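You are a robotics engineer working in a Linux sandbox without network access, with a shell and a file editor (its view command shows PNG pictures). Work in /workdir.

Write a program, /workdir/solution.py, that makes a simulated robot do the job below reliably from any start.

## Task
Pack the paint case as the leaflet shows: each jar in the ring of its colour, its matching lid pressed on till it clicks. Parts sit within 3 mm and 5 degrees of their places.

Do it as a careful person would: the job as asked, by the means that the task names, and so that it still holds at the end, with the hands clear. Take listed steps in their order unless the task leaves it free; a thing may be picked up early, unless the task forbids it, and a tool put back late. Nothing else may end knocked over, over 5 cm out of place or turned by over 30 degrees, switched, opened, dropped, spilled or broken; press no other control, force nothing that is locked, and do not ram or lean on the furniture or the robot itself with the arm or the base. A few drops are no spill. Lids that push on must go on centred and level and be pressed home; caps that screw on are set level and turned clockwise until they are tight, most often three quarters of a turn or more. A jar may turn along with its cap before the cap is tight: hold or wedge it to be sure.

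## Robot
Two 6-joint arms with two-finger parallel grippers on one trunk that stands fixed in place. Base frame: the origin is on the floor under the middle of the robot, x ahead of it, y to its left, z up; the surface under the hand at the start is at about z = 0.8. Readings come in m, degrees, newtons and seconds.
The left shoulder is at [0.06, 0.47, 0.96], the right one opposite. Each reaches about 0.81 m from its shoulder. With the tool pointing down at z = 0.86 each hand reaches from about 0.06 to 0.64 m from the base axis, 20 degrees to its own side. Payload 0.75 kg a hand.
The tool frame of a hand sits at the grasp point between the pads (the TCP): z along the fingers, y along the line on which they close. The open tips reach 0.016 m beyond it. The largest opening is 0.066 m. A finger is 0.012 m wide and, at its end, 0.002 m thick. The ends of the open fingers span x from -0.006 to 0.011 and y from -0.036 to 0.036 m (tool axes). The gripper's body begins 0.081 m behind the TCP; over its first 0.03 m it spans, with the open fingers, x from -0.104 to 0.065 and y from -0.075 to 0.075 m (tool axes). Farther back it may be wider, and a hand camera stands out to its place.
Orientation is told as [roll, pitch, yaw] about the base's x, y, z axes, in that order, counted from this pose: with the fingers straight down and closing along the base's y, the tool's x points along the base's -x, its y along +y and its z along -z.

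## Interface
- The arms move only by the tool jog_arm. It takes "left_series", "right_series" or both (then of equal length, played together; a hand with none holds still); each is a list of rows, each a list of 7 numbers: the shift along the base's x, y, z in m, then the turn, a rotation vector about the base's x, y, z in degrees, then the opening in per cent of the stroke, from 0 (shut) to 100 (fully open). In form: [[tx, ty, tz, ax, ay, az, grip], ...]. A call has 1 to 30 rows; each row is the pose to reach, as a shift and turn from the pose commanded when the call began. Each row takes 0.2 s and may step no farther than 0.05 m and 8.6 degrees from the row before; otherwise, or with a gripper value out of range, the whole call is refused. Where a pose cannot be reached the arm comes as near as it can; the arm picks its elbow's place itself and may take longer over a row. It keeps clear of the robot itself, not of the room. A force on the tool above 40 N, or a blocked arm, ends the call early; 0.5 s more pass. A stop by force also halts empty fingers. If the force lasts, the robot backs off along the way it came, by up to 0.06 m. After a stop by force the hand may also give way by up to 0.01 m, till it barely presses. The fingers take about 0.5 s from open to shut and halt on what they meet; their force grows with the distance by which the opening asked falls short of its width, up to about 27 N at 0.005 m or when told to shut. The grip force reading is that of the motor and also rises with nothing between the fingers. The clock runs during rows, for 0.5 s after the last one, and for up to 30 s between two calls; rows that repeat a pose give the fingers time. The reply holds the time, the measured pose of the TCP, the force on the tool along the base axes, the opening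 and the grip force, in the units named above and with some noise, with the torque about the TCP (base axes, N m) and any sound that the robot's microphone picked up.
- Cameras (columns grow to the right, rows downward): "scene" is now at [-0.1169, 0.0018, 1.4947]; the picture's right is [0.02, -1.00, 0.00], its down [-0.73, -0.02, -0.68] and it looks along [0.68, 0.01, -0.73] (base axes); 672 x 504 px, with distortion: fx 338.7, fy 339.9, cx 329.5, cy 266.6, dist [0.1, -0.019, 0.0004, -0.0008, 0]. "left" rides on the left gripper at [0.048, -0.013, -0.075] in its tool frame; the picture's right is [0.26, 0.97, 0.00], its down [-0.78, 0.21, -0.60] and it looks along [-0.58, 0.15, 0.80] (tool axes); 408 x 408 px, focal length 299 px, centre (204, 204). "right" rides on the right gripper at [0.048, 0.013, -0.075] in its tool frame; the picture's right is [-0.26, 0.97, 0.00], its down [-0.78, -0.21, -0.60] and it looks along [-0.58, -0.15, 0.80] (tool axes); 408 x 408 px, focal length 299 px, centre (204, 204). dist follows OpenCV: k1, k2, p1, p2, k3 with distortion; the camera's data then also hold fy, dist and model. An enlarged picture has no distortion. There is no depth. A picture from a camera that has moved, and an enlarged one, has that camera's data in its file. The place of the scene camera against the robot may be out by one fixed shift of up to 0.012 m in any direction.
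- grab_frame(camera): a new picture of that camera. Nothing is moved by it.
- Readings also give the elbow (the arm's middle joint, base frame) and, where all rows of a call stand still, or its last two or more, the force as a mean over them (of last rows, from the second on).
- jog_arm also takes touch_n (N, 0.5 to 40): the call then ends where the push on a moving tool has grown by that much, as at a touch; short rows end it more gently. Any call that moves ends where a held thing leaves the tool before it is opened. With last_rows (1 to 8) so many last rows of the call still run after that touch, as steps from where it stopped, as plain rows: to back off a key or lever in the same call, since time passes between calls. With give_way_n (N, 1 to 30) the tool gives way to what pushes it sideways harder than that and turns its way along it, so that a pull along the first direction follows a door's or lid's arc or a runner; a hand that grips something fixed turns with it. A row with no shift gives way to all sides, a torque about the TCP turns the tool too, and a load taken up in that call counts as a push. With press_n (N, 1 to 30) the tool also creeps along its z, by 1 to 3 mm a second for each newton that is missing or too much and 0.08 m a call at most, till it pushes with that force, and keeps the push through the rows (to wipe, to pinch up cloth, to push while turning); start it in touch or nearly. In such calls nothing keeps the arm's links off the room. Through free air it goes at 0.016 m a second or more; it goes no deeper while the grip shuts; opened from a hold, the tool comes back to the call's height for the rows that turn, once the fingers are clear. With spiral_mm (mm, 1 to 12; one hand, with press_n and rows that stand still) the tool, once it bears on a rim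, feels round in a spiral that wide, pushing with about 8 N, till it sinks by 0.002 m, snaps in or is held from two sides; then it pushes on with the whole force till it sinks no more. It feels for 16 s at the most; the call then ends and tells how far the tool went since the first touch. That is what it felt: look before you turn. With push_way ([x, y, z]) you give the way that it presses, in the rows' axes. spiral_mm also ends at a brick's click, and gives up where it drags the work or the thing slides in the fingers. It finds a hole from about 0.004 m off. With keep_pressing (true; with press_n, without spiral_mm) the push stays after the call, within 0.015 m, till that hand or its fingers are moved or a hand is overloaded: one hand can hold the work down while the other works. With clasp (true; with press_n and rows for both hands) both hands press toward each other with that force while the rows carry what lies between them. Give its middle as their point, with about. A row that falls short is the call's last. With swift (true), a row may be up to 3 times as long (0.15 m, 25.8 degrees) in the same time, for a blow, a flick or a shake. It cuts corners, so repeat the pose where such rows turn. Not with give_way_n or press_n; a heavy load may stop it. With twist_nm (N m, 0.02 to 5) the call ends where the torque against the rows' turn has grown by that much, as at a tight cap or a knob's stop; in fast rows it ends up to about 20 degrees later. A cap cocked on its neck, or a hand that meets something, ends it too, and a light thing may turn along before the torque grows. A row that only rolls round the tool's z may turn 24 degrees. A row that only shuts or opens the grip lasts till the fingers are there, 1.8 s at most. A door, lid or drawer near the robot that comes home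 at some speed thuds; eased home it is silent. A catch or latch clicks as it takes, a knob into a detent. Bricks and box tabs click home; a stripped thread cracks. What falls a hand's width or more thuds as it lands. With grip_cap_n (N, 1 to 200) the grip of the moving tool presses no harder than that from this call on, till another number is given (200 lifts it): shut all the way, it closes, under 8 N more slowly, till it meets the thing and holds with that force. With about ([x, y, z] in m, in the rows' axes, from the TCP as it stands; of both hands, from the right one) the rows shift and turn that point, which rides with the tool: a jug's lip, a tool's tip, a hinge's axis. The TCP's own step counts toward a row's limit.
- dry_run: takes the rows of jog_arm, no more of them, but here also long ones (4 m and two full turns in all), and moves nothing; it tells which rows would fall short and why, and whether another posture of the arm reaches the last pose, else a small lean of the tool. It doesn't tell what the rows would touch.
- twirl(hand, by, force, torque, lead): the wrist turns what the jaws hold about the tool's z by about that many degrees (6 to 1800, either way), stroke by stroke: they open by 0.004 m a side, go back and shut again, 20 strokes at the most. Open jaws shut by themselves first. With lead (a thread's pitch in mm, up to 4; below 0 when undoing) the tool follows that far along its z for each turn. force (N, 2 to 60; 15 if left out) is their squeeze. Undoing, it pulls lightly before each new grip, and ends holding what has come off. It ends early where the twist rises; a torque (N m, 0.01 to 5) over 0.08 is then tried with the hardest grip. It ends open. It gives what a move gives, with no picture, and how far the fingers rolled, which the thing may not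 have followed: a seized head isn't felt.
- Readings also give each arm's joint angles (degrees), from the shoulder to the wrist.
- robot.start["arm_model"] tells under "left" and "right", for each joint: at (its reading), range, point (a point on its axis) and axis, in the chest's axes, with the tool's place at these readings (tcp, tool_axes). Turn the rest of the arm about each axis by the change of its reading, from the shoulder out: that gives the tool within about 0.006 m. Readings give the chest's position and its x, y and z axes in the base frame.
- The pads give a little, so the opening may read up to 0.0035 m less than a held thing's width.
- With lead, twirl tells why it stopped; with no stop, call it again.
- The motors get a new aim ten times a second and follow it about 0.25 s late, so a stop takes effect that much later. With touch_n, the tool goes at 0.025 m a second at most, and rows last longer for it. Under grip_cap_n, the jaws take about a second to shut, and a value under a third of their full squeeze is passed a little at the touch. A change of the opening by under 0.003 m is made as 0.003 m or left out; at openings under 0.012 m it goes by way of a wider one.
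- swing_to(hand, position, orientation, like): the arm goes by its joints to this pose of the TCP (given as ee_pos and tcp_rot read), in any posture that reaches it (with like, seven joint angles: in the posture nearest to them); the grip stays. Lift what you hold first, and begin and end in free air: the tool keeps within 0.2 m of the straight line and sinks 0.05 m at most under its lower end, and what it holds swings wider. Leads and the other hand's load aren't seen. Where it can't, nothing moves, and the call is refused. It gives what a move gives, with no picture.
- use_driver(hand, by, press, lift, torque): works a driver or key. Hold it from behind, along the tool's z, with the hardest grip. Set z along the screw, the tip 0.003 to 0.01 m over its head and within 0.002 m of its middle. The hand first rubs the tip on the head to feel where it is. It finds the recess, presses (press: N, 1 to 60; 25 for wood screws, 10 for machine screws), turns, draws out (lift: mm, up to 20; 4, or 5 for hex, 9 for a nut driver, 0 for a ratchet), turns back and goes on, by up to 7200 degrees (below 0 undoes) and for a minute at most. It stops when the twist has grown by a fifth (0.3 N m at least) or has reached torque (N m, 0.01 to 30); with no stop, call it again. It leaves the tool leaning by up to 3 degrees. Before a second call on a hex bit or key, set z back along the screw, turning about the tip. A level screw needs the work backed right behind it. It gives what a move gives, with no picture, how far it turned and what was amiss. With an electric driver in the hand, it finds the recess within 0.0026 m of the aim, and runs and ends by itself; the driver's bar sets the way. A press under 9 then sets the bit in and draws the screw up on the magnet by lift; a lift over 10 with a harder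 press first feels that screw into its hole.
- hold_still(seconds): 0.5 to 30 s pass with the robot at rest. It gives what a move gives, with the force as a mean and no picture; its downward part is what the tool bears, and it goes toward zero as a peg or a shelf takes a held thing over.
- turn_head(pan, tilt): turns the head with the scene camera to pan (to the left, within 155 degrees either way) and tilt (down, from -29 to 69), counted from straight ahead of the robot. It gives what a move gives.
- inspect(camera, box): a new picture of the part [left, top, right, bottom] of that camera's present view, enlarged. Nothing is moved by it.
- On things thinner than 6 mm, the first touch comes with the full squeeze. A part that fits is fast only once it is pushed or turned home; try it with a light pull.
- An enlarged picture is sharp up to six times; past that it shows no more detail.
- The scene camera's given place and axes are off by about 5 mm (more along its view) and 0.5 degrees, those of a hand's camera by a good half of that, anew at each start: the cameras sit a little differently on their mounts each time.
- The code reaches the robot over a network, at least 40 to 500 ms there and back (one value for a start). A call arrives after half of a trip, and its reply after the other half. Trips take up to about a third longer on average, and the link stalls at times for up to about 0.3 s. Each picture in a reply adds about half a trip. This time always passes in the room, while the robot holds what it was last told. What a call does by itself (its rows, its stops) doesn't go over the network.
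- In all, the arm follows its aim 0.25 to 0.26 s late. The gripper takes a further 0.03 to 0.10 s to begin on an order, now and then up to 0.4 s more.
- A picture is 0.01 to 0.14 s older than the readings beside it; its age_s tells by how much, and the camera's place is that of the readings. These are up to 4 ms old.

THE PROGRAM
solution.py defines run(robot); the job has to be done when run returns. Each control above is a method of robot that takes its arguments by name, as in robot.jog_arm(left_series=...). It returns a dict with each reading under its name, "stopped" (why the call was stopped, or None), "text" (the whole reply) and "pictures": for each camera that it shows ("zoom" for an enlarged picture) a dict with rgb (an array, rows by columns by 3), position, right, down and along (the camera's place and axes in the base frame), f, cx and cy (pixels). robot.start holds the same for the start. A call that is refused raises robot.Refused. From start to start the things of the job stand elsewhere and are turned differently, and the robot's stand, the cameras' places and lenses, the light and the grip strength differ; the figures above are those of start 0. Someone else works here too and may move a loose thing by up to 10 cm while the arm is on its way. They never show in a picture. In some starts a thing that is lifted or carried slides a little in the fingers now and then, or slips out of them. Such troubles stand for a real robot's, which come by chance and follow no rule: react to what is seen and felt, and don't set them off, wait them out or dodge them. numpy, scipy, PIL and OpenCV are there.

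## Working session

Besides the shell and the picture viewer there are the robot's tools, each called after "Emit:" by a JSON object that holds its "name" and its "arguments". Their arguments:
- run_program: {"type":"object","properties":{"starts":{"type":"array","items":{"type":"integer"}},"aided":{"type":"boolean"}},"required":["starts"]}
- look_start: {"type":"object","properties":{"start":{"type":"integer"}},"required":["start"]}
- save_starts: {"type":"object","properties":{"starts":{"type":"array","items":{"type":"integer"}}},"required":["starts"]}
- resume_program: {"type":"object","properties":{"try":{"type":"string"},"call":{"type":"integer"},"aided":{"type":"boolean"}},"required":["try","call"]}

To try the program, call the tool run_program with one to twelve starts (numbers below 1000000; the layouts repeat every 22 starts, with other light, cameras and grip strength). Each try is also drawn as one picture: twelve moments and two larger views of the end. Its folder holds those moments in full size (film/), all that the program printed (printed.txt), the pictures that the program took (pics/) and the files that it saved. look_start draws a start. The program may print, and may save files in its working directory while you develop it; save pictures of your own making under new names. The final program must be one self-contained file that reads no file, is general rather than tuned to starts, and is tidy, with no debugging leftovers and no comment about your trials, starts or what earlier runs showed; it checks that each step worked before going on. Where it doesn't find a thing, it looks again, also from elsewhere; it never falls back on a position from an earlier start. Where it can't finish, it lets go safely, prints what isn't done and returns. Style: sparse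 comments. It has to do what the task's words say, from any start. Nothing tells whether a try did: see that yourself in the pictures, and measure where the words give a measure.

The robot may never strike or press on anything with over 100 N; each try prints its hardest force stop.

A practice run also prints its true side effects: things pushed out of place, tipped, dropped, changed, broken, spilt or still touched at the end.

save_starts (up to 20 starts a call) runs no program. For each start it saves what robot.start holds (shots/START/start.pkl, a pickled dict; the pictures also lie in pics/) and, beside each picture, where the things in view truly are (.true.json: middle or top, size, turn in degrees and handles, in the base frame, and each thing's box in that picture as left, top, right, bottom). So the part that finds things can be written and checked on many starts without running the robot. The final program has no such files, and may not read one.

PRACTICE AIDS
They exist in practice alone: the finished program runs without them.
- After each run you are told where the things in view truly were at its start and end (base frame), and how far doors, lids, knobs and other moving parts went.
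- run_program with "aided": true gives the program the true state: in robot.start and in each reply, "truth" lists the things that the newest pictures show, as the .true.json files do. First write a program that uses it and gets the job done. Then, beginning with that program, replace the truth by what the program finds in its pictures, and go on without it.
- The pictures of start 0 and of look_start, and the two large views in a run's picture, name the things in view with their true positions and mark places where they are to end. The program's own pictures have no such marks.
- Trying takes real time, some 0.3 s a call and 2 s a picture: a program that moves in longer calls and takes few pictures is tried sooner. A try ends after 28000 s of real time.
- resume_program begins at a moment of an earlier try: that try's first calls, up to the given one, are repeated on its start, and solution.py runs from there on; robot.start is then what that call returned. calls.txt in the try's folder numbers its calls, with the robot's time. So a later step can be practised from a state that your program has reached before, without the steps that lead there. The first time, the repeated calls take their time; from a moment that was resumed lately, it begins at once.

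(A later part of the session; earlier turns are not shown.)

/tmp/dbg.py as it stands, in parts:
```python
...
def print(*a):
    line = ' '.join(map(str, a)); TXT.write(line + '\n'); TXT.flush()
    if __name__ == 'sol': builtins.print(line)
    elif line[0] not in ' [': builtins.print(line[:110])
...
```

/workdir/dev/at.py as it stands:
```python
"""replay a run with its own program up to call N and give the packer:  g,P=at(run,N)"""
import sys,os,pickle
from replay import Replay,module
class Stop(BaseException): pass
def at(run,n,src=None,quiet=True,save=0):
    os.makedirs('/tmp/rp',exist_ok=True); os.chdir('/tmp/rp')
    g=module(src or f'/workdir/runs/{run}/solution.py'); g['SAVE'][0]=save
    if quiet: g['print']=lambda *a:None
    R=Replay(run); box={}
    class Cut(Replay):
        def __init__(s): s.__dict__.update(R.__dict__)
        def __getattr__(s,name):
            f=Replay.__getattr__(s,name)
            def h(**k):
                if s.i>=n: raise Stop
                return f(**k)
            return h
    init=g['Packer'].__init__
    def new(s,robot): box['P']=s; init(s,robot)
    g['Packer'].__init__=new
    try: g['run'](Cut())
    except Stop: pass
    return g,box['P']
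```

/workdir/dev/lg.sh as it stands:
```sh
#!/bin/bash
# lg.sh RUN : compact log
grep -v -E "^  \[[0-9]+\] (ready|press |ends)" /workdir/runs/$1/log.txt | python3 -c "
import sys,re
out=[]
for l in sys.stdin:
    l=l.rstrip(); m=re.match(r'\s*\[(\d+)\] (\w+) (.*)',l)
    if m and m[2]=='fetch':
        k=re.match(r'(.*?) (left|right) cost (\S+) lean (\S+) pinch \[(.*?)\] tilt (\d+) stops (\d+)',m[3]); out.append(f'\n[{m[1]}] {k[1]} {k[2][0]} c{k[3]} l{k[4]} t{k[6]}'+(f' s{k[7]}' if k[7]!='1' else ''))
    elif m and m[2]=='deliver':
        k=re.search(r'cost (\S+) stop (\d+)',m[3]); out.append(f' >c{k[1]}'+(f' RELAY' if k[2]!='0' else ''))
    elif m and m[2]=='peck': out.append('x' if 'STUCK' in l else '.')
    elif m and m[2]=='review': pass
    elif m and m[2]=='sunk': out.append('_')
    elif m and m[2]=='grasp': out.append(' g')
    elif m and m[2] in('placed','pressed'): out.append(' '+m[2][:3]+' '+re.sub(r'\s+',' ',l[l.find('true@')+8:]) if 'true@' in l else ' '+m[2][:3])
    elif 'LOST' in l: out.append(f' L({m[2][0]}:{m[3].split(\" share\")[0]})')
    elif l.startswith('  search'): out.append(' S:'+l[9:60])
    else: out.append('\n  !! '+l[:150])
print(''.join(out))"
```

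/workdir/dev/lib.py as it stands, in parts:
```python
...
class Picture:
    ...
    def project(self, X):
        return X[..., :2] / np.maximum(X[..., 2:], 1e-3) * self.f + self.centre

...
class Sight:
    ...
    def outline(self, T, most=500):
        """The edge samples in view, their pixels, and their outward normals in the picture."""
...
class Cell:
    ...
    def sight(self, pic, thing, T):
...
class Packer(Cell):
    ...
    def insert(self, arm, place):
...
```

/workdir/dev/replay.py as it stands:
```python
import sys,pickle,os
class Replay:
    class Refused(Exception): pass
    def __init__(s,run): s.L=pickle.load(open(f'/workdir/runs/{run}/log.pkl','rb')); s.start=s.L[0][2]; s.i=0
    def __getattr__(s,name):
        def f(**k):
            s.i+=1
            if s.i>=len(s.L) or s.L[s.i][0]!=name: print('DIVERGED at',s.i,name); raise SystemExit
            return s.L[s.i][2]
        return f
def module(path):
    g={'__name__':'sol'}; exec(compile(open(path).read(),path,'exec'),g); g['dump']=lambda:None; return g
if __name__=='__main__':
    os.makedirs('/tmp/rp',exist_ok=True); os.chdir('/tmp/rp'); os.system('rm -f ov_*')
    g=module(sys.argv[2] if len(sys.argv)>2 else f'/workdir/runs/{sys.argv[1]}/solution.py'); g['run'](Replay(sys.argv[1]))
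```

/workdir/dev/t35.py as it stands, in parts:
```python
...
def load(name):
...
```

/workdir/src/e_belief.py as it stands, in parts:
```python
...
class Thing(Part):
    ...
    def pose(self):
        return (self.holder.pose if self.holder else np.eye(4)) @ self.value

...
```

```bash
cd /workdir && ls runs/033_start550/ runs/033_start550/pics | head -40; ls shots | wc -l; ls shots | tr '\n' ' '; sed -n 45,175p src/b_shapes.py
```

```text
runs/033_start550/:
calls.txt
film
film.png
log.pkl
log.txt
pics
printed.txt
solution.py

runs/033_start550/pics:
000_left.json
000_left.png
000_right.json
000_right.png
000_scene.json
000_scene.png
005_scene.json
005_scene.png
006_zoom.json
006_zoom.png
007_zoom.json
007_zoom.png
008_zoom.json
008_zoom.png
009_zoom.json
009_zoom.png
010_zoom.json
010_zoom.png
011_zoom.json
011_zoom.png
012_zoom.json
012_zoom.png
013_zoom.json
013_zoom.png
016_left.json
016_left.png
018_left.json
018_left.png
023_right.json
40
0 1 10 11 12 13 14 15 16 17 18 19 2 20 21 22 23 24 25 26 27 28 29 3 30 31 32 33 34 35 36 37 38 39 4 5 6 7 8 9 
    def add_edge(self, P, along, n1, n2, d1, d2, paint1, paint2, weight):
        cols = [np.broadcast_to(v, P.shape) for v in (P, along, n1, n2, d1, d2)]
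        self.creases.append(np.hstack(cols + [np.tile([PAINT[paint1], PAINT[paint2], weight], (len(P), 1))]))

    def add_skin(self, P, normal, paint, weight=1):
        self.patches.append(np.hstack([P, np.broadcast_to(normal, P.shape),
                                       np.tile([PAINT[paint], weight], (len(P), 1))]))

    def steps(self, length, pitch=None):
        n = max(1, int(round(length / (pitch or self.pitch))))
        return ((np.arange(n) + .5) / n)[:, None]

    def line(self, a, b, n1, n2, paint1, paint2=None, weight=1, convex=True):
        a, b, n1, n2 = (np.array(v, float) for v in (a, b, n1, n2))
        a, b, side = a * MM, b * MM, -1 if convex else 1
        self.add_edge(a + (b - a) * self.steps(np.linalg.norm(b - a)), unit(b - a), n1, n2,
                      side * unit(n2 - n1 * (n1 @ n2)), side * unit(n1 - n2 * (n1 @ n2)),
                      paint1, paint2 or paint1, weight)
        return self

    def block(self, lo, hi, paint=None, edges=False):
        lo, hi, E = np.array(lo, float), np.array(hi, float), np.eye(3)
        inset = self.rounding / MM
        self.blocks.append(((lo + .4 * inset) * MM, (hi - .4 * inset) * MM))
        for i, side in itertools.product(range(3), (0, 1)) if paint else ():
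            j, k = (i + 1) % 3, (i + 2) % 3
            n, base = E[i] * (2 * side - 1), lo + E[i] * (hi - lo) * side
            U, V = np.meshgrid(*(self.steps((hi - lo)[m] * MM, 2.5 * self.pitch) for m in (j, k)))
            self.add_skin((base + (np.outer(U, E[j]) + np.outer(V, E[k])) * (hi - lo)) * MM, n, paint)
            for other in (0, 1) if edges else ():
                n2 = E[j] * (2 * other - 1)
                a = base + E[j] * (hi - lo) * other - (n + n2) * inset
                self.line(a + E[k] * inset, a + E[k] * (hi - lo - inset), n, n2, paint, weight=.3 if inset else 1)
        return self

    def lathe(self, profile, at=(0, 0), solid=True):
        """Profile rows: radius, height, paint and weight of the face that follows, weight of the crease."""
        at = np.r_[at, 0] * MM
        pts = np.array([row[:2] for row in profile], float) * MM
        ways = unit(np.diff(pts, axis=0))
        for i, (r, z) in enumerate(pts[:-1]):
            paint, trust, crease = profile[i][2:]
            if r > 0 and i > 0:
                a = 2 * np.pi * self.steps(2 * np.pi * r)
                out = np.hstack([np.cos(a), np.sin(a), 0 * a])
                (r1, z1), (r2, z2) = ways[i - 1], ways[i]
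                self.add_edge(at + out * r + UP * z, np.cross(UP, out), out * z1 - UP * r1, out * z2 - UP * r2,
                              -out * r1 - UP * z1, out * r2 + UP * z2, profile[i - 1][2], paint, crease)
            length = np.linalg.norm(pts[i + 1] - pts[i])
            rings = pts[i] + (pts[i + 1] - pts[i]) * self.steps(length, 2 * self.pitch)
            for radius, height in rings if paint != 'any' else ():
                a = 2 * np.pi * self.steps(2 * np.pi * radius, 2 * self.pitch)
                out = np.hstack([np.cos(a), np.sin(a), 0 * a])
                self.add_skin(at + out * radius + UP * height, out * ways[i, 1] - UP * ways[i, 0], paint,
                              trust * length / len(rings) / (2 * self.pitch))
            if ways[i, 1] > .15 and solid:
                for radius, height in pts[i] + (pts[i + 1] - pts[i]) * self.steps(length):
                    self.cones.append([radius, height, ways[i, 1], -ways[i, 0], PAINT[paint], trust])
        if solid:
            rising = np.r_[True, np.diff(np.maximum.accumulate(pts[:, 1])) > 0]
            rising = rising | np.r_[rising[1:], False]
            self.turned = pts[rising][1:] + np.outer(np.arange(rising.sum() - 1), [0, 1e-7])
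        return self

    def hull(self, corners):
        self.hulls.append(ConvexHull(np.array(corners) * MM).equations)
        return self

    def done(self):
        self.creases = np.vstack(self.creases)
        self.patches = np.random.default_rng(0).permutation(np.vstack(self.patches + [np.zeros((0, 8))]))
        self.cones = np.array(self.cones).reshape(-1, 6)
        self.cloud = np.vstack([self.creases[:, :3], self.patches[:, :3]])
        self.lo, self.hi = self.cloud.min(0), self.cloud.max(0)
        self.middle, self.radius = (self.lo + self.hi) / 2, np.linalg.norm(self.hi - self.lo) / 2
        self.round = len(self.turned) > 0
        self.paints = np.unique(self.patches[:, 6]).astype(int)
        return self

    def edges(self, eye):
        """Rows of point, tangent, way inward, paint inside, paint outside, weight, step of the normal."""
        P, along, n1, n2, d1, d2 = np.split(self.creases[:, :18], 6, axis=1)
        p1, p2, weight = self.creases[:, 18:].T
        sight = unit(eye - P)
        c1, c2 = (n1 * sight).sum(1), (n2 * sight).sum(1)
        both = (c1 > 0) & (c2 > 0)
        first = np.where(both, c1 > c2, c1 > 0)[:, None]
        if self.rounding:
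            grazing = n1 * abs(c2[:, None]) + n2 * abs(c1[:, None])
            P = P + self.rounding * unit(np.where(both[:, None], n1 + n2, grazing))
        rows = np.column_stack([
            P, along, np.where(first, d1, d2), np.where(first[:, 0], p1, p2),
            np.where(both, np.where(first[:, 0], p2, p1), OUTSIDE), np.where(both, weight, 1),
            np.where(first, n1 - n2, n2 - n1) * both[:, None]])
        rows = rows[((c1 > 0) | (c2 > 0)) & (rows[:, 11] > 0)]
        r, z, nr, nz, paint, trust = self.cones.T
        cosine = (r - nz * (eye[2] - z) / nr) / (np.hypot(eye[0], eye[1]) + 1e-9)
        for side in (1, -1):
            a = heading(eye) + side * np.arccos(np.clip(cosine, -1, 1))
            out = np.c_[np.cos(a), np.sin(a), 0 * a]
            rim = np.column_stack([out * r[:, None] + np.outer(z, UP), np.outer(nr, UP) - out * nz[:, None],
                                   -out * nr[:, None] - np.outer(nz, UP), paint, 0 * a + OUTSIDE, trust, 0 * out])
            rows = np.vstack([rows, rim[abs(cosine) < .98]])
        return rows

    def hides(self, X, eye, slack):
        """Whether the lines from the points X to the eye pass through the shape, grown by -slack."""
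        ray = eye - X
        ray = np.where(abs(ray) < 1e-9, 1e-9, ray)

        def span(lo, hi):
            a, b = (lo + slack - X) / ray, (hi - slack - X) / ray
            return np.maximum(np.minimum(a, b).max(1), 0), np.minimum(np.maximum(a, b).min(1), 1)

        hidden = np.zeros(len(X), bool)
        for lo, hi in self.blocks:
            hidden |= np.less(*span(lo, hi))
        for planes in self.hulls:
            rate = ray @ planes[:, :3].T
            t = -(X @ planes[:, :3].T + planes[:, 3] + slack) / np.where(abs(rate) < 1e-12, 1e-12, rate)
            hidden |= np.where(rate < 0, t, 0).max(1).clip(0) < np.where(rate >= 0, t, 1).min(1)
        if self.round:
            t0, t1 = span(self.lo, self.hi)
            near = np.flatnonzero(t0 < t1)
            t = t0[near, None] + (t1 - t0)[near, None] * np.linspace(0, 1, 24) ** 1.5
            Y = X[near, None] + ray[near, None] * t[..., None]
            limit = np.interp(Y[..., 2], self.turned[:, 1], self.turned[:, 0])
            hidden[near] |= (np.hypot(Y[..., 0], Y[..., 1]) < limit - slack).any(1)
        return hidden
```

```bash
cd /workdir && cat > /tmp/v1.py <<'E'
import sys; sys.path.insert(0,'/workdir/dev')
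from at import at
import numpy as np, cv2, pickle
out=[]
for run,n in (('033_start550',29),('033_start551',27)):
    g,P=at(run,n)
    L0=pickle.load(open(f'/workdir/runs/{run}/log.pkl','rb'))[0][2]
    eye=P.eye(P.map)[0]; img=(np.clip(P.map.rgb,0,1)**.8*255).astype('u1')[...,::-1].copy()
    t=[t for t in L0['truth'] if t['name']=='pale divider'][0]
    c=P.map.project(g['carry'](g['inv'](eye),np.array([t['centre']])))[0].astype(int)
    k=2
    crop=img[c[1]-150:c[1]+110,c[0]-200:c[0]+200]; crop=cv2.resize(crop,None,fx=k,fy=k,interpolation=cv2.INTER_CUBIC); ov=crop.copy()
    for name,col in (('pale divider',(255,255,0)),('dark divider',(0,255,0))):
        th=P.things[name]; print(run,name,th.known,th.checked,th.pose[:3,3].round(4),[x for x in L0['truth'] if x['name']==name][0]['centre'],[B[:2,3].round(3) for B in th.hints])
        T=g['inv'](eye)@th.pose
        for u in P.sight(P.map,th,T).outline(T,1500)[1]: cv2.circle(ov,tuple((((u-[c[0]-200,c[1]-150])*k-.5)*16).astype(int)),11,col,-1,cv2.LINE_AA,4)
    out.append(np.hstack([crop,ov]))
cv2.imwrite('/tmp/m.jpg',np.vstack(out),[1,92])
E
python3 /tmp/v1.py
```

```text
033_start550 pale divider True False [ 0.61 -0.24  0.8 ] [0.5, -0.275, 0.828] [array([ 0.61, -0.24]), array([ 0.51, -0.27]), array([ 0.51, -0.27]), array([ 0.52, -0.27])]
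033_start550 dark divider True False [ 0.56 -0.27  0.8 ] [0.55, -0.275, 0.828] [array([ 0.57, -0.27]), array([ 0.56, -0.27]), array([ 0.56, -0.27]), array([0.31, 0.14])]
033_start551 pale divider True False [ 0.47 -0.23  0.81] [0.45, -0.225, 0.828] [array([ 0.47, -0.23]), array([ 0.47, -0.23]), array([ 0.47, -0.23]), array([ 0.47, -0.24])]
033_start551 dark divider True False [ 0.52 -0.24  0.8 ] [0.5, -0.225, 0.828] [array([ 0.53, -0.24]), array([ 0.52, -0.23]), array([ 0.52, -0.23]), array([ 0.52, -0.23])]
```

View /tmp/m.jpg

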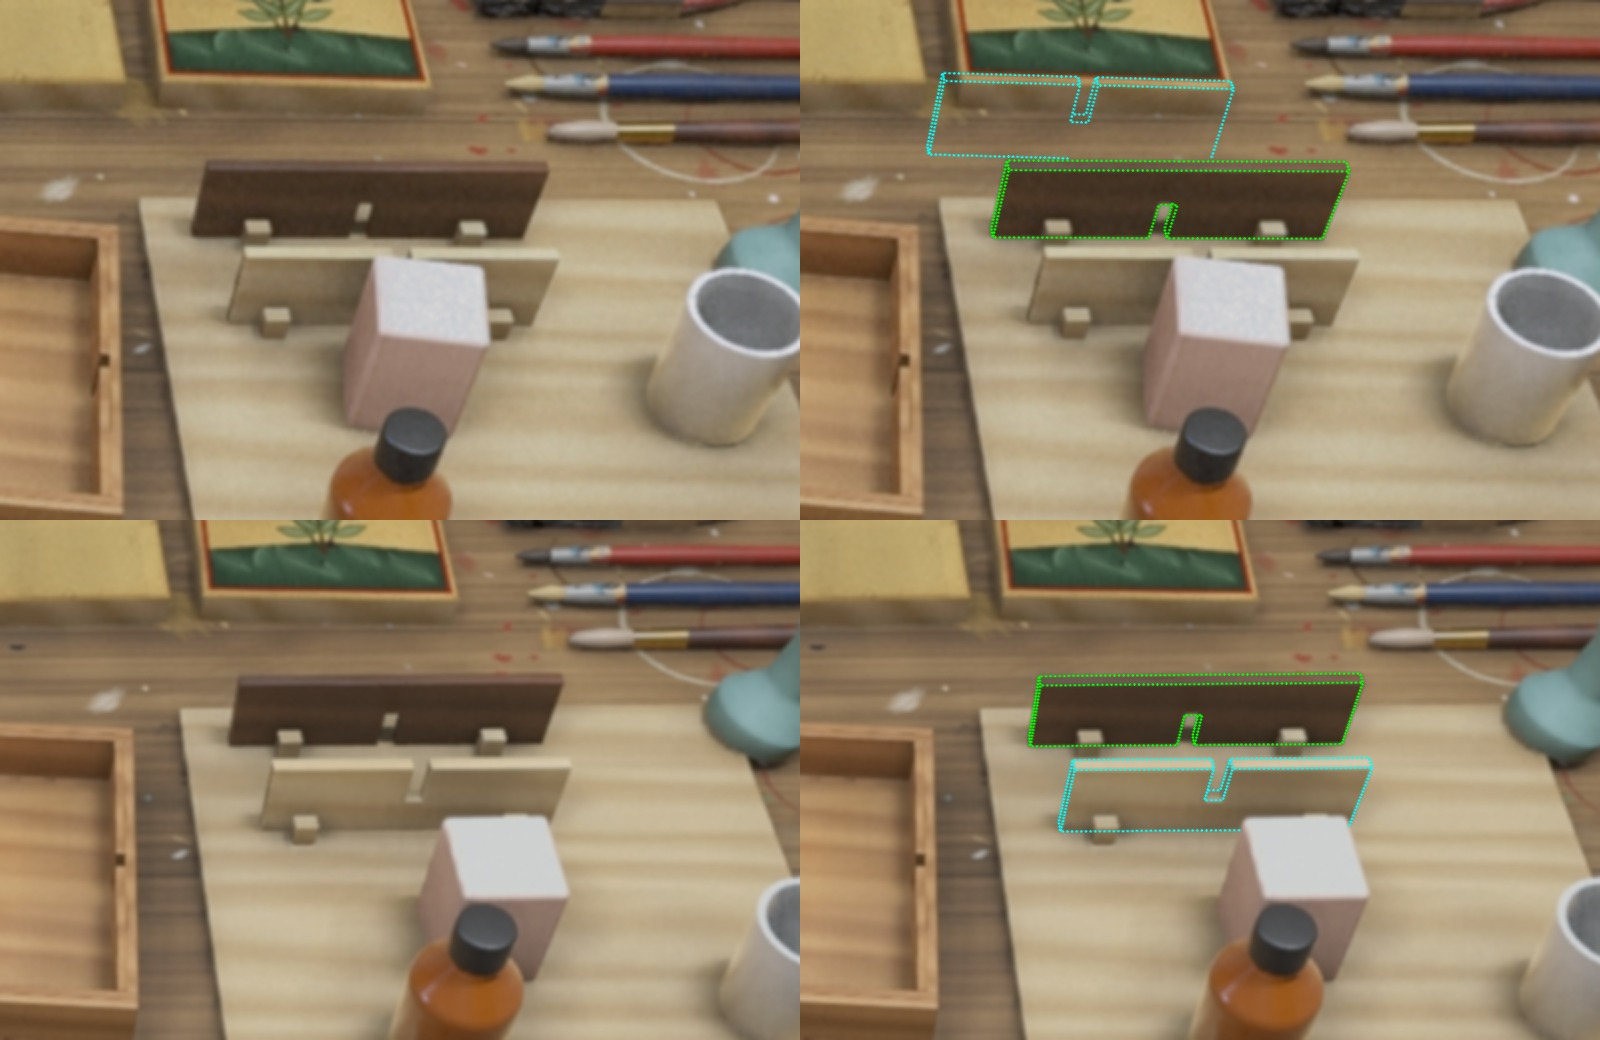

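```bash
cd /workdir && cat dev/mont.py; cat > /tmp/v2.py <<'E'
import sys; sys.path.insert(0,'/workdir/dev')
from at import at
import os
os.system('rm -f /tmp/rp/ov_*')
g,P=at(sys.argv[1],int(sys.argv[2]),save=1,quiet=False,src=sys.argv[3] if len(sys.argv)>3 else None)
E
python3 /tmp/v2.py 033_start551 80 | cut -c1-170 | tail -22; ls /tmp/rp/ov_*
```

```text
import sys,pickle,cv2,numpy as np
run=sys.argv[1]; L=pickle.load(open(f'/workdir/runs/{run}/log.pkl','rb'))
ims=[]
for a in sys.argv[2:]:
    lo,hi=(map(int,a.split('-')) if '-' in a else (int(a),int(a)))
    for n in range(lo,hi+1):
        if L[n][0] in('grab_frame','inspect'):
            for k,p in L[n][2]['pictures'].items():
                im=p['rgb'][...,::-1].copy(); im=cv2.resize(im,(int(408*im.shape[1]/im.shape[0]),408)); im=im[:, (im.shape[1]-408)//2:][:,:408].copy()
                cv2.putText(im,f'{n} {k}',(4,16),0,.55,(0,255,255),1); ims.append(im)
ims=ims[:12]; w=min(len(ims),4 if len(ims)>6 else 3)
while len(ims)%w: ims.append(ims[0]*0)
cv2.imwrite('/tmp/m.jpg',np.vstack([np.hstack(ims[i:i+w]) for i in range(0,len(ims),w)]),[1,90])
  search s soap [(0.43, 3, (404, -253)), (0.34, 4, (389, -245)), (0.29, 18, (402, -261))]
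  search r muller [(0.53, 25, (518, -398)), (0.52, 26, (524, -398)), (0.49, 15, (510, -407))]
  search l green jar [(0.62, 16, (547, 270)), (0.62, 16, (546, 271)), (0.61, 17, (547, 268))]
[27] fetch pale divider right cost 0.1 lean 0 pinch [-25.   0.  28.] tilt 0 stops 1 t=45 clock=78
   [32] right pale divider share 0.30 paint 0.34 d [0.15 0.75 0.07] [ 0.09  0.13 -0.15] mah 0.9 LOST [36.84 42.91 46.43  0.26  0.3   0.37  0.21  0.26  0.38]
the pale divider is not where it was
  search s pale divider [(0.71, 0, (465, -232)), (0.7, 1, (469, -234)), (0.7, 1, (469, -234))]
  search r pale divider [(0.49, 1, (462, -234)), (0.49, 1, (461, -234)), (0.49, 1, (461, -234))]
[44] fetch pale divider right cost 0.8 lean 16 pinch [-25.   0.  28.] tilt 0 stops 1 t=57 clock=114
   [46] right pale divider share 0.33 paint 0.13 d [-0.16  0.26  1.78] [-0.42  0.07 -0.9 ] mah 1.1 LOST [32.96 35.67 38.22  0.54  0.63  0.7   0.12  0.14  0.2 ]
the pale divider is not where it was
  search s pale divider [(0.71, 0, (465, -232)), (0.7, 1, (469, -234)), (0.7, 1, (469, -234))]
  search r pale divider [(0.58, 1, (462, -232)), (0.58, 1, (462, -232)), (0.58, 1, (462, -232))]
[58] fetch pale divider right cost 2.5 lean 8 pinch [-25.   0.  28.] tilt 1 stops 1 t=69 clock=143
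   [60] right pale divider share 0.65 paint 0.18 d [-1.21  3.14 -0.19] [ 0.13  0.37 -0.39] mah 2.5 LOST [46.02 48.13 49.96  0.26  0.27  0.29  0.45  0.54  0.65]
the pale divider is not where it was
  search s pale divider [(0.72, 1, (468, -234)), (0.72, 1, (468, -234)), (0.72, 0, (467, -234))]
  search r pale divider [(0.55, 1, (465, -229)), (0.55, 1, (465, -229)), (0.55, 0, (468, -230))]
[72] fetch pale divider right cost 3.2 lean 16 pinch [-25.   0.  28.] tilt 0 stops 1 t=81 clock=169
   [76] right pale divider share 0.48 paint 0.20 d [1.04 0.18 0.98] [-0.36  0.3   0.12] mah 2.2 LOST [43.2  46.98 48.7   0.25  0.28  0.38  0.21  0.37  0.61]
the pale divider is not where it was
END calls 80 t=82 clock=186 496596
/tmp/rp/ov_0012.jpg
/tmp/rp/ov_0014.jpg
/tmp/rp/ov_0016.jpg
/tmp/rp/ov_0019.jpg
/tmp/rp/ov_0021.jpg
/tmp/rp/ov_0024.jpg
/tmp/rp/ov_0027.jpg
/tmp/rp/ov_0030.jpg
/tmp/rp/ov_0032.jpg
/tmp/rp/ov_0042.jpg
/tmp/rp/ov_0044.jpg
/tmp/rp/ov_0046.jpg
/tmp/rp/ov_0056.jpg
/tmp/rp/ov_0058.jpg
/tmp/rp/ov_0060.jpg
/tmp/rp/ov_0070.jpg
/tmp/rp/ov_0072.jpg
/tmp/rp/ov_0074.jpg
/tmp/rp/ov_0076.jpg
```

```bash
cd /tmp/rp && python3 - <<'E'
import cv2,numpy as np
ims=[]
for n in (30,32,44,46,60,76):
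    im=cv2.resize(cv2.imread(f'ov_{n:04d}.jpg'),(600,600),interpolation=cv2.INTER_AREA); cv2.putText(im,str(n),(4,20),0,.7,(0,255,255),2); ims.append(im)
cv2.imwrite('/tmp/m.jpg',np.vstack([np.hstack(ims[:3]),np.hstack(ims[3:])]),[1,92])
E
```

```text
(no output)
```

View /tmp/m.jpg

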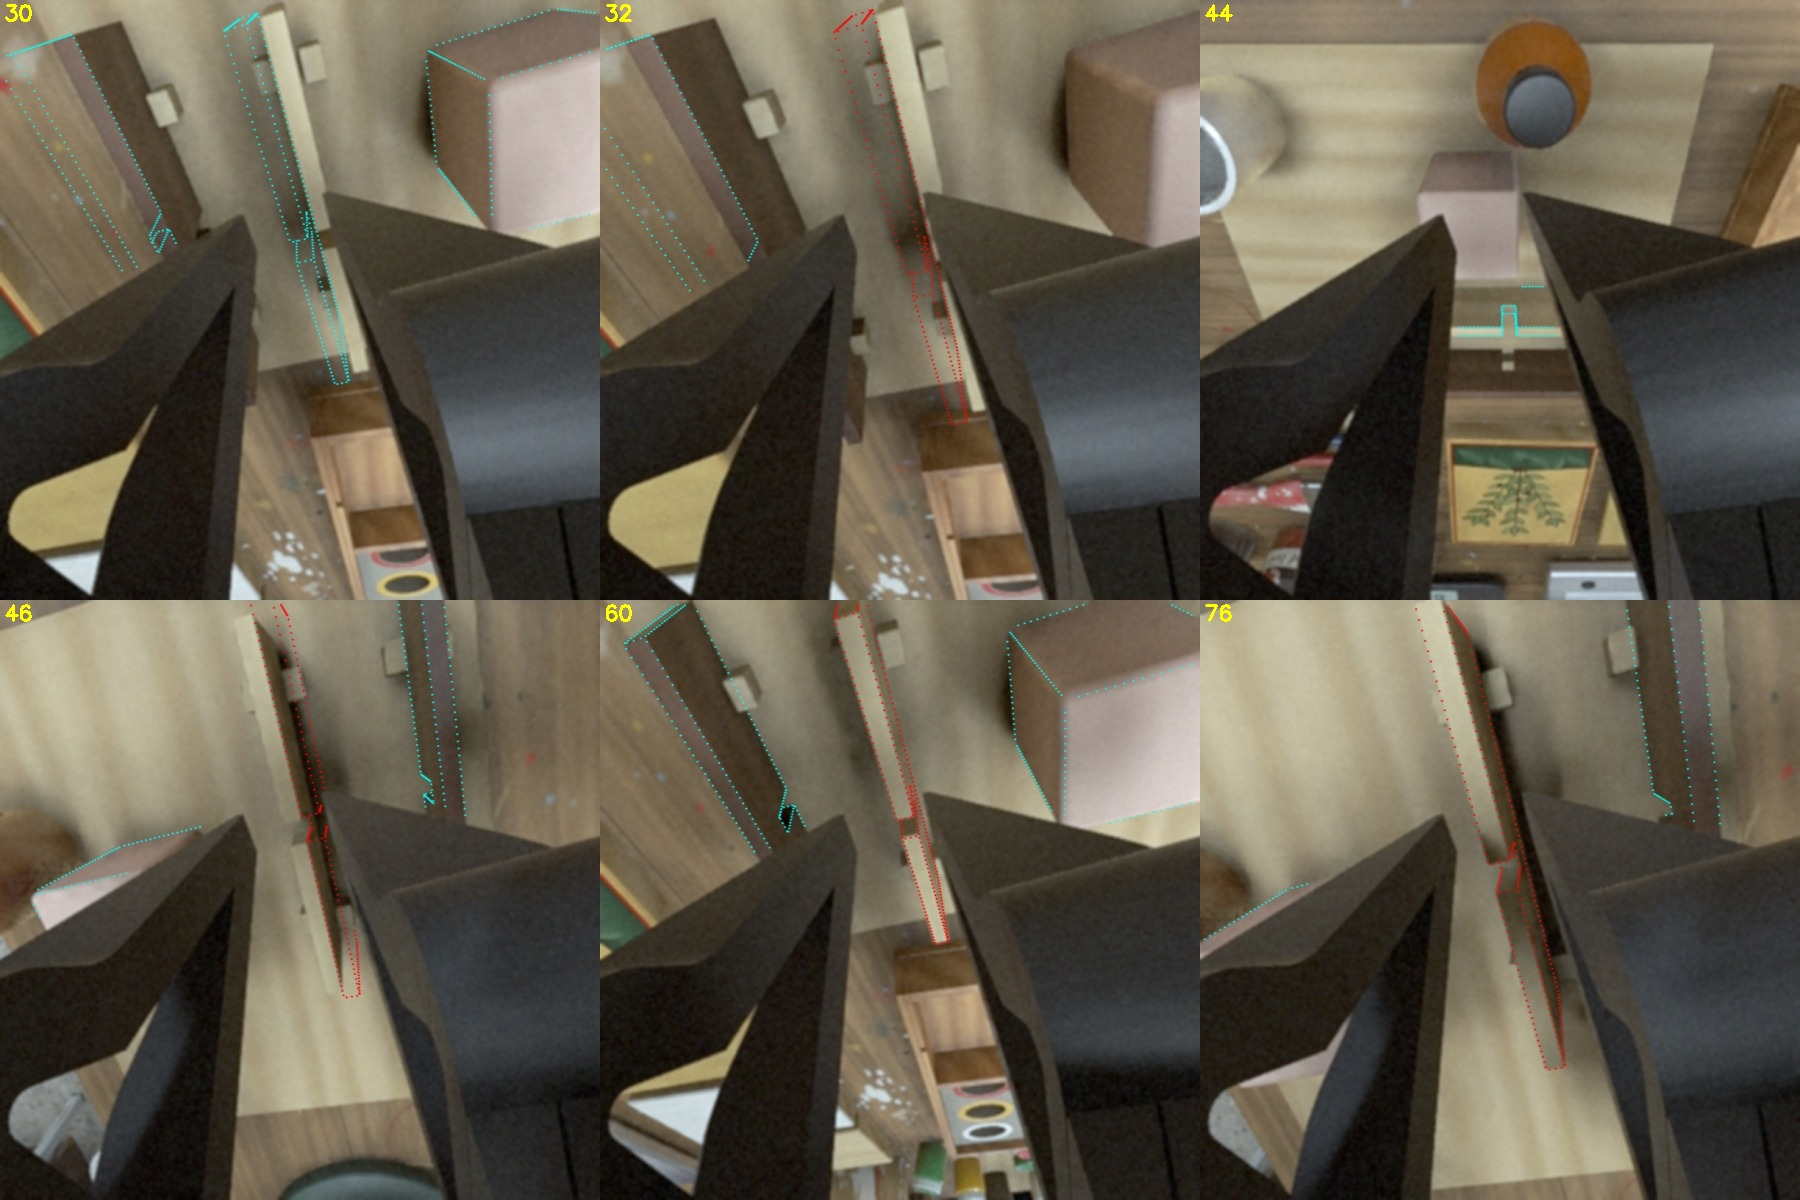

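```bash
cd /workdir && nproc; free -g | head -2; df -h . | tail -1; ls runs/*/log.pkl | sed 's/runs.//; s/.log.pkl//' | tr '\n' ' '; echo; grep -c "pale divider is not\|close well on the pale\|pale divider was not" runs/02[2-9]*/printed.txt runs/03*/printed.txt | grep -v ":0"; ls -d runs/02[2-9]* runs/03* | wc -l; cat src/e_belief.py | sed -n 55,92p
```

```text
2
               total        used        free      shared  buff/cache   available
Mem:               3           0           3           0           0           3
/dev/vda        252G   20G   62G  25% /
005_start8 006_start8 008_start8 009_start110 009_start111 009_start112 009_start113 009_start114 009_start115 009_start116 009_start117 009_start118 009_start119 009_start120 010_start118 011_start121 012_start8 013_start8 014_start8 015_start8 016_start8 017_start8 018_start8 018_start9 019_start0 019_start1 019_start4 019_start7 020_start209 020_start210 020_start211 020_start212 020_start213 020_start214 020_start215 020_start216 020_start217 020_start218 020_start219 020_start224 021_start2 021_start4 022_start11 022_start2 022_start3 022_start4 023_start12 023_start13 023_start15 023_start16 023_start17 023_start19 024_start10 024_start12 024_start14 024_start18 024_start20 024_start21 024_start5 024_start6 025_start10 025_start18 025_start21 025_start6 026_start20 026_start308 026_start309 026_start310 026_start311 026_start313 026_start316 026_start317 027_start319 027_start321 027_start322 027_start323 027_start324 027_start325 027_start334 027_start337 032_start1024 032_start337 032_start440 032_start441 032_start442 032_start443 032_start448 032_start449 033_start1024 033_start337 033_start550 033_start551 033_start555 033_start560 033_start563 033_start570 
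runs/025_start21/printed.txt:13
runs/025_start6/printed.txt:8
runs/026_start308/printed.txt:1
runs/026_start309/printed.txt:1
runs/033_start550/printed.txt:15
runs/033_start551/printed.txt:8
67
    def after(self, frame):
        T, J = frame[0] @ self.value, frame[1].copy()
        J[:, self.span] += adjoint(T)
        return T, J


class Thing(Part):
    """A loose thing. Its pose is kept relative to its holder: a hand, the case, or nothing."""

    def __init__(self, belief, name, shape, turns=0, grips=()):
        super().__init__(belief, None, np.zeros((6, 6)))
        self.name, self.shape, self.grips, self.turns = name, shape, grips, turns
        self.kind = name.split()[-1] if ' ' in name else 'tool' if grips else name
        self.value, self.holder, self.known = np.eye(4), None, False
        self.checked, self.handled, self.fast = False, False, False
        self.last, self.hints, self.refuted, self.shunned = None, [], [], []

    def frame(self):
        return self.after(self.holder.frame() if self.holder else self.belief.origin())

    @property
    def pose(self):
        return (self.holder.pose if self.holder else np.eye(4)) @ self.value

    @property
    def upright(self):
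        return tilt(self.pose) < (15 if self.kind == 'divider' else 6) * DEG

    def put(self, T, cov, holder=None):
        self.holder, self.known = holder, True
        self.reset(inv(holder.pose) @ T if holder else T, cov)

    def forget(self, refuted=False):
        self.last, self.hints, self.holder, self.known = self.pose[:2, 3], [], None, False
        if refuted:
            self.refuted.append(self.last)
```

```bash
cd /workdir && dev/lg.sh 033_start563 | cut -c1-220 | head -50; grep -n -B3 -A22 "fetch muller" runs/033_start563/log.txt | cut -c1-200 | sed -n 1,70p
```

```text
 S:r muller [(0.74, 19, (538, -487)), (0.74, 19, (538, S:r soap [(0.86, 14, (360, -279)), (0.86, 14, (360, - S:r cup [(0.69, 18, (362, -462)), (0.69, 18, (362, -4 S:l yellow jar [(0.86, 87, (596, 297)), (0.86, 87, (5 S:l
[37] pale divider r c0.1 l0 t1 g >c0.0._ pla [ 0.05 -0.25 0. ] tilt 0
[65] dark divider r c0.1 l0 t1 g >c0.0..._ pla [-0.31 0.11 -0. ] tilt 0
[96] muller r c0.5 l24 t19 g >c0.3
  !! the right arm was stopped: stopped in row 13 (right hand): the held thing left the tool; the commanded pose is now the measured one S:s muller [(0.72, 100, (606, -389)), (0.7, 100, (601 S:r muller [(0.67, 99, (608, 
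[127] muller r c7.8 l112 t100 s55 g
  !! the right arm was stopped: stopped in row 4 (right hand): the held thing left the tool; the commanded pose is now the measured one S:s muller [(0.71, 100, (604, -387)), (0.69, 100, (60 S:r muller [(0.78, 100, (607, 
[157] muller r c7.8 l112 t100 s55 g
  !! the right arm was stopped: stopped in row 4 (right hand): the held thing left the tool; the commanded pose is now the measured one S:s muller [(0.71, 100, (604, -386)), (0.71, 100, (60 S:r muller [(0.69, 100, (607, 
[187] muller r c7.8 l112 t100 s55 g
  !! the right arm was stopped: stopped in row 4 (right hand): the held thing left the tool; the commanded pose is now the measured one S:s muller [(0.72, 100, (604, -385)), (0.7, 100, (600 S:r muller [(0.75, 99, (605, -
[217] muller r c7.7 l112 t99 s55 g
  !! the right arm was stopped: stopped in row 4 (right hand): the held thing left the tool; the commanded pose is now the measured one >c6.0 RELAY L(r:muller) L(s:muller)_ L(r:muller)
  !! the muller has not stayed where it was set down S:s muller [(0.72, 100, (600, -388)), (0.72, 100, (59 S:r muller [(0.79, 99, (606, -391)), (0.79, 99, (606,
[261] muller r c8.2 l112 t99 s64 g
  !! the right arm was stopped: stopped in row 4 (right hand): the held thing left the tool; the commanded pose is now the measured one_
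[282] bottle r c0.0 l0 t1 g >c0.0.__ pla  [ 0.3 -0.32 -0.1 ] tilt 0
[312] cup r c0.1 l8 t17 g >c0.1._ pla  [-0.16 0.82 0.5 ] tilt 0
[338] soap r c0.1 l8 t14 g
  !! the right arm was stopped: stopped in row 6 (right hand): the held thing left the tool; the commanded pose is now the measured one S:s soap [(0.58, 12, (347, -268)), (0.54, 4, (349, -2 S:r soap [(0.84, 14, (359, -28
[359] soap r c0.1 l8 t14 g >c0.0._ pla  [-1.12 0.69 -0. ] tilt 0
[390] red jar l c1.5 l32 t1 L(l:blue jar) g >c0.7._ pla  [ 0.15 1.15 -0. ] tilt 0
[414] white jar l c0.3 l16 t1 g >c0.1._ pla  [-0.98 -0.76 -0. ] tilt 0
[438] blue jar l c0.3 l16 t1 g >c0.1._ pla  [-0.15 0.15 -0. ] tilt 0
[462] black jar l c0.8 l24 t1 g >c0.4._ pla  [-1.11 0.16 -0. ] tilt 0
[495] yellow jar l c8.7 l112 t87 s181 g >c6.2 RELAY_
[517] yellow jar l c2.8 l40 t89 g >c0.9._ pla  [ 0.12 1.18 -0. ] tilt 0
[552] green jar l c8.1 l112 t88 s172 g >c6.1 RELAY_
[574] green jar l c2.6 l40 t89 g >c0.8._ pla  [-0.18 0.17 -0. ] tilt 0
[600] yellow lid l c1.3 l24 t5 g >c0.3. pla  [-0.92 -0.45 1.7 ] tilt 0 pre  [-0.92 -0.46 -0.3 ] tilt 0
[638] red lid l c2.3 l32 t4 g >c0.8. pla  [-0.86 0.03 1.7 ] tilt 0 pre  [-0.87 0.04 -0.3 ] tilt 0
[674] white lid l c0.7 l16 t21 g >c0.1 L(s:white jar) L(s:white lid). pla  [-0.27 0.06 1.7 ] tilt 0 pre  [-0.27 0.06 -0.3 ] tilt 0
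[711] blue lid l c0.7 l16 t4 g >c0.1. pla pre
[748] black lid l c1.2 l24 t25 g >c0.4xxxx. pla pre
[807] green lid l c0.3 l0 t1 g >c0.1. pla pre L(r:cup)
[861] muller r c7.7 l112 t99 s226 g
  !! the right arm was stopped: stopped in row 4 (right hand): the held thing left the tool; the commanded pose is now the measured one S:s muller [(0.78, 100, (599, -388)), (0.77, 100, (59 S:r muller [(0.79, 100, (603, 
[891] muller r c7.7 l112 t99 s217 g
  !! the right arm was stopped: stopped in row 4 (right hand): the held thing left the tool; the commanded pose is now the measured one S:s muller [(0.74, 100, (596, -387)), (0.73, 100, (59 S:r muller [(0.68, 98, (600, -
[921] muller r c7.6 l112 t99 s217 g
  !! the right arm was stopped: stopped in row 4 (right hand): the held thing left the tool; the commanded pose is now the measured one S:s muller [(0.8, 100, (597, -388)), (0.79, 100, (596 S:r muller [(0.84, 100, (601, 
[951] muller r c7.6 l112 t99 s217 g
  !! the right arm was stopped: stopped in row 4 (right hand): the held thing left the tool; the commanded pose is now the measured one S:s muller [(0.79, 99, (600, -391)), (0.78, 100, (597 S:r muller [(0.73, 99, (600, -
[981] muller r c7.6 l112 t99 s217 g
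  !! the right arm was stopped: stopped in row 4 (right hand): the held thing left the tool; the commanded pose is now the measured one S:s muller [(0.77, 100, (595, -389)), (0.77, 99, (599 S:r muller [(0.77, 99, (597, -
[1011] muller r c7.5 l112 t99 s217 g
  !! the right arm was stopped: stopped in row 5 (right hand): the held thing left the tool; the commanded pose is now the measured one S:s muller [(0.8, 100, (595, -389)), (0.8, 100, (594, S:r muller [(0.73, 100, (597, 
[1041] muller r c7.5 l112 t99 s217 g
  !! the right arm was stopped: stopped in row 4 (right hand): the held thing left the tool; the commanded pose is now the measured one S:s muller [(0.8, 100, (593, -388)), (0.79, 100, (592 S:r muller [(0.79, 100, (595, 
[1085] muller r c7.5 l112 t100 s226 g
24-  [90] ends dark divider [-2.91 -2.11] [-0.35  0.22 17.49  0.31  0.44  0.  ]
25-  [93] sunk dark divider [-0.53 -0.01 -0.07  0.07  0.29  0.08] true@93 [-0.31  0.1   0.  ] tilt 0
26-  [96] placed dark divider [-0.2  -0.34  0.14 -0.59  0.2  -0.01] true@96 [-0.31  0.11 -0.  ] tilt 0
27:[96] fetch muller right cost 0.5 lean 24 pinch [ 0.  0. 59.] tilt 19 stops 1 t=349 clock=188
28-  [103] grasp muller [-0.81  0.27 -0.95  0.03  0.2   0.01] lean 6 z 0.8066
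29-  [106] deliver muller cost 0.3 stop 0 w 26.8 
30-the right arm was stopped: stopped in row 13 (right hand): the held thing left the tool; the commanded pose is now the measured one
31-  search s muller [(0.72, 100, (606, -389)), (0.7, 100, (601, -387)), (0.7, 100, (601, -387))]
32-  search r muller [(0.67, 99, (608, -393)), (0.67, 99, (608, -394)), (0.67, 98, (608, -394))]
33:[127] fetch muller right cost 7.8 lean 112 pinch [ 0.  0. 59.] tilt 100 stops 55 t=390 clock=224
34-  [134] grasp muller [ 2.74  1.1   9.71  0.28 -1.2   0.12] lean 14 z 0.8243
35-the right arm was stopped: stopped in row 4 (right hand): the held thing left the tool; the commanded pose is now the measured one
36-  search s muller [(0.71, 100, (604, -387)), (0.69, 100, (601, -385)), (0.69, 100, (599, -384))]
37-  search r muller [(0.78, 100, (607, -389)), (0.77, 100, (607, -388)), (0.77, 100, (607, -389))]
38:[157] fetch muller right cost 7.8 lean 112 pinch [ 0.  0. 59.] tilt 100 stops 55 t=432 clock=260
39-  [164] grasp muller [ 2.86  0.73  9.76 -0.08 -1.13 -0.13] lean 13 z 0.8244
40-the right arm was stopped: stopped in row 4 (right hand): the held thing left the tool; the commanded pose is now the measured one
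41-  search s muller [(0.71, 100, (604, -386)), (0.71, 100, (601, -385)), (0.7, 100, (599, -384))]
42-  search r muller [(0.69, 100, (607, -388)), (0.69, 100, (607, -388)), (0.69, 100, (607, -388))]
43:[187] fetch muller right cost 7.8 lean 112 pinch [ 0.  0. 59.] tilt 100 stops 55 t=475 clock=296
44-  [194] grasp muller [ 3.73  0.96  9.85  0.45 -1.05  0.22] lean 13 z 0.8243
45-the right arm was stopped: stopped in row 4 (right hand): the held thing left the tool; the commanded pose is now the measured one
46-  search s muller [(0.72, 100, (604, -385)), (0.7, 100, (600, -383)), (0.7, 100, (600, -383))]
47-  search r muller [(0.75, 99, (605, -386)), (0.75, 99, (605, -386)), (0.74, 98, (604, -385))]
48:[217] fetch muller right cost 7.7 lean 112 pinch [ 0.  0. 59.] tilt 99 stops 55 t=511 clock=334
49-  [224] grasp muller [ 3.29  1.27  9.95  0.01 -1.29  0.15] lean 14 z 0.8241
50-the right arm was stopped: stopped in row 4 (right hand): the held thing left the tool; the commanded pose is now the measured one
51-  [227] deliver muller cost 6.0 stop 9 w 18.8 [ 0.71 -0.71  0.    0.46 -0.3   0.82]
52-   [229] right muller share 0.06 paint 0.00 d [-0.48 -0.    0.6 ] [-0.21 -0.26  0.  ] mah 0.8 LOST [38.97 39.95 40.56  0.32  0.36  0.4   0.55  0.62  0.67]
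53-   [230] scene muller share 0.05 paint 0.00 d [-0.85 -0.76  1.37] [-0.11 -0.7  -0.03] mah 1.3 LOST [35.83 36.57 37.34  0.31  0.34  0.37  0.51  0.59  0.64]
54-  [237] sunk muller [191.63 -45.88   8.54 -38.87  42.09   0.  ] true@237 [285.19 135.99 -27.55] tilt 99
55-   [240] right muller share 0.05 paint 0.00 d [ 0.76  0.3  -1.03] [-1.35  0.88  0.01] mah 1.3 LOST [39.12 39.96 40.35  0.33  0.35  0.38  0.6   0.68  0.73]
56-the muller has not stayed where it was set down
57-  search s muller [(0.72, 100, (600, -388)), (0.72, 100, (595, -386)), (0.71, 100, (594, -384))]
58-  search r muller [(0.79, 99, (606, -391)), (0.79, 99, (606, -391)), (0.78, 100, (605, -391))]
59:[261] fetch muller right cost 8.2 lean 112 pinch [ 0.  0. 59.] tilt 99 stops 64 t=565 clock=390
60-  [268] grasp muller [ 1.89  1.17  9.71  0.16 -0.8  -0.21] lean 13 z 0.8237
61-the right arm was stopped: stopped in row 4 (right hand): the held thing left the tool; the commanded pose is now the measured one
62-  [279] sunk muller [290.8   99.11  12.73 -56.32  -4.52   0.  ] true@279 [283.12 134.06 -27.55] tilt 99
63-[282] fetch bottle right cost 0.0 lean 0 pinch [ 0.  0. 76.] tilt 1 stops 1 t=585 clock=420
64-  [289] grasp bottle [ 0.13  0.89 -1.28 -0.06 -0.15 -0.39] lean 0 z 0.8043
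65-  [292] deliver bottle cost 0.0 stop 0 w 20.8 
66-  [299] ready bottle [-1.22  0.33 40.24 -0.01  0.18  0.  ] lean 0
67-  [300] peck bottle 40 ok [-0.85 -0.18 35.94 -0.09  0.13  0.  ]
68-  [305] sunk bottle [-3.02  0.53  0.72  0.54  0.38  0.  ] true@305 [-2.7  -0.21 -0.1 ] tilt 0
69-  [309] sunk bottle [0.37 0.29 0.7  0.1  0.31 0.  ] true@309 [ 0.3  -0.32 -0.1 ] tilt 0
70-  [312] placed bottle [ 0.92 -0.69  0.06  0.03 -0.08  0.  ] true@312 [ 0.3  -0.32 -0.1 ] tilt 0
71-[312] fetch cup right cost 0.1 lean 8 pinch [ 0.  0. 48.] tilt 17 stops 1 t=625 clock=457
72-  [319] grasp cup [ 0.18 -0.28 -1.8   0.07  0.04 -0.21] lean 9 z 0.8068
73-  [322] deliver cup cost 0.1 stop 0 w 43.6 
74-  [329] ready cup [ 0.41 -0.59 41.36  0.11 -0.14  0.  ] lean 6
75-  [330] peck cup 40 ok [ 0.44 -0.68 36.24  0.02 -0.19  0.  ]
76-  [335] sunk cup [0.28 0.78 1.45 0.13 0.03 0.  ] true@335 [-0.16  0.82  0.5 ] tilt 0
77-  [338] placed cup [ 0.32  0.41  0.09 -0.03 -0.08  0.  ] true@338 [-0.16  0.82  0.5 ] tilt 0
78-[338] fetch soap right cost 0.1 lean 8 pinch [ 0.  0. 48.] tilt 14 stops 1 t=664 clock=495
79-  [345] grasp soap [-0.29 -0.7   0.87  0.12 -0.04  0.07] lean 6 z 0.8061
80-the right arm was stopped: stopped in row 6 (right hand): the held thing left the tool; the commanded pose is now the measured one
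81-  search s soap [(0.58, 12, (347, -268)), (0.54, 4, (349, -280)), (0.47, 1, (356, -283))]
--
227-  [853] review blue lid [0.29 0.24 0.22 3.34 1.21 0.  ] 
228-  [853] review white lid [ 0.29 -0.52  1.5  -0.07  0.46  0.  ] true@853 [ 0.72  0.01 -0.3 ] tilt 0
229-  [853] review black lid [ 0.32  0.67  0.25  1.62 -0.52  0.  ] 
230:[861] fetch muller right cost 7.7 lean 112 pinch [ 0.  0. 59.] tilt 99 stops 226 t=1475 clock=1295
231-  [868] grasp muller [ 1.69  0.5   9.63  0.56 -0.95 -0.09] lean 14 z 0.8236
232-the right arm was stopped: stopped in row 4 (right hand): the held thing left the tool; the commanded pose is now the measured one
233-  search s muller [(0.78, 100, (599, -388)), (0.77, 100, (595, -386)), (0.76, 100, (593, -385))]
234-  search r muller [(0.79, 100, (603, -390)), (0.77, 99, (604, -390)), (0.77, 99, (603, -390))]
235:[891] fetch muller right cost 7.7 lean 112 pinch [ 0.  0. 59.] tilt 99 stops 217 t=1514 clock=1332
236-  [898] grasp muller [ 3.78  0.69 10.04  0.35 -1.23  0.15] lean 14 z 0.8234
237-the right arm was stopped: stopped in row 4 (right hand): the held thing left the tool; the commanded pose is now the measured one
```

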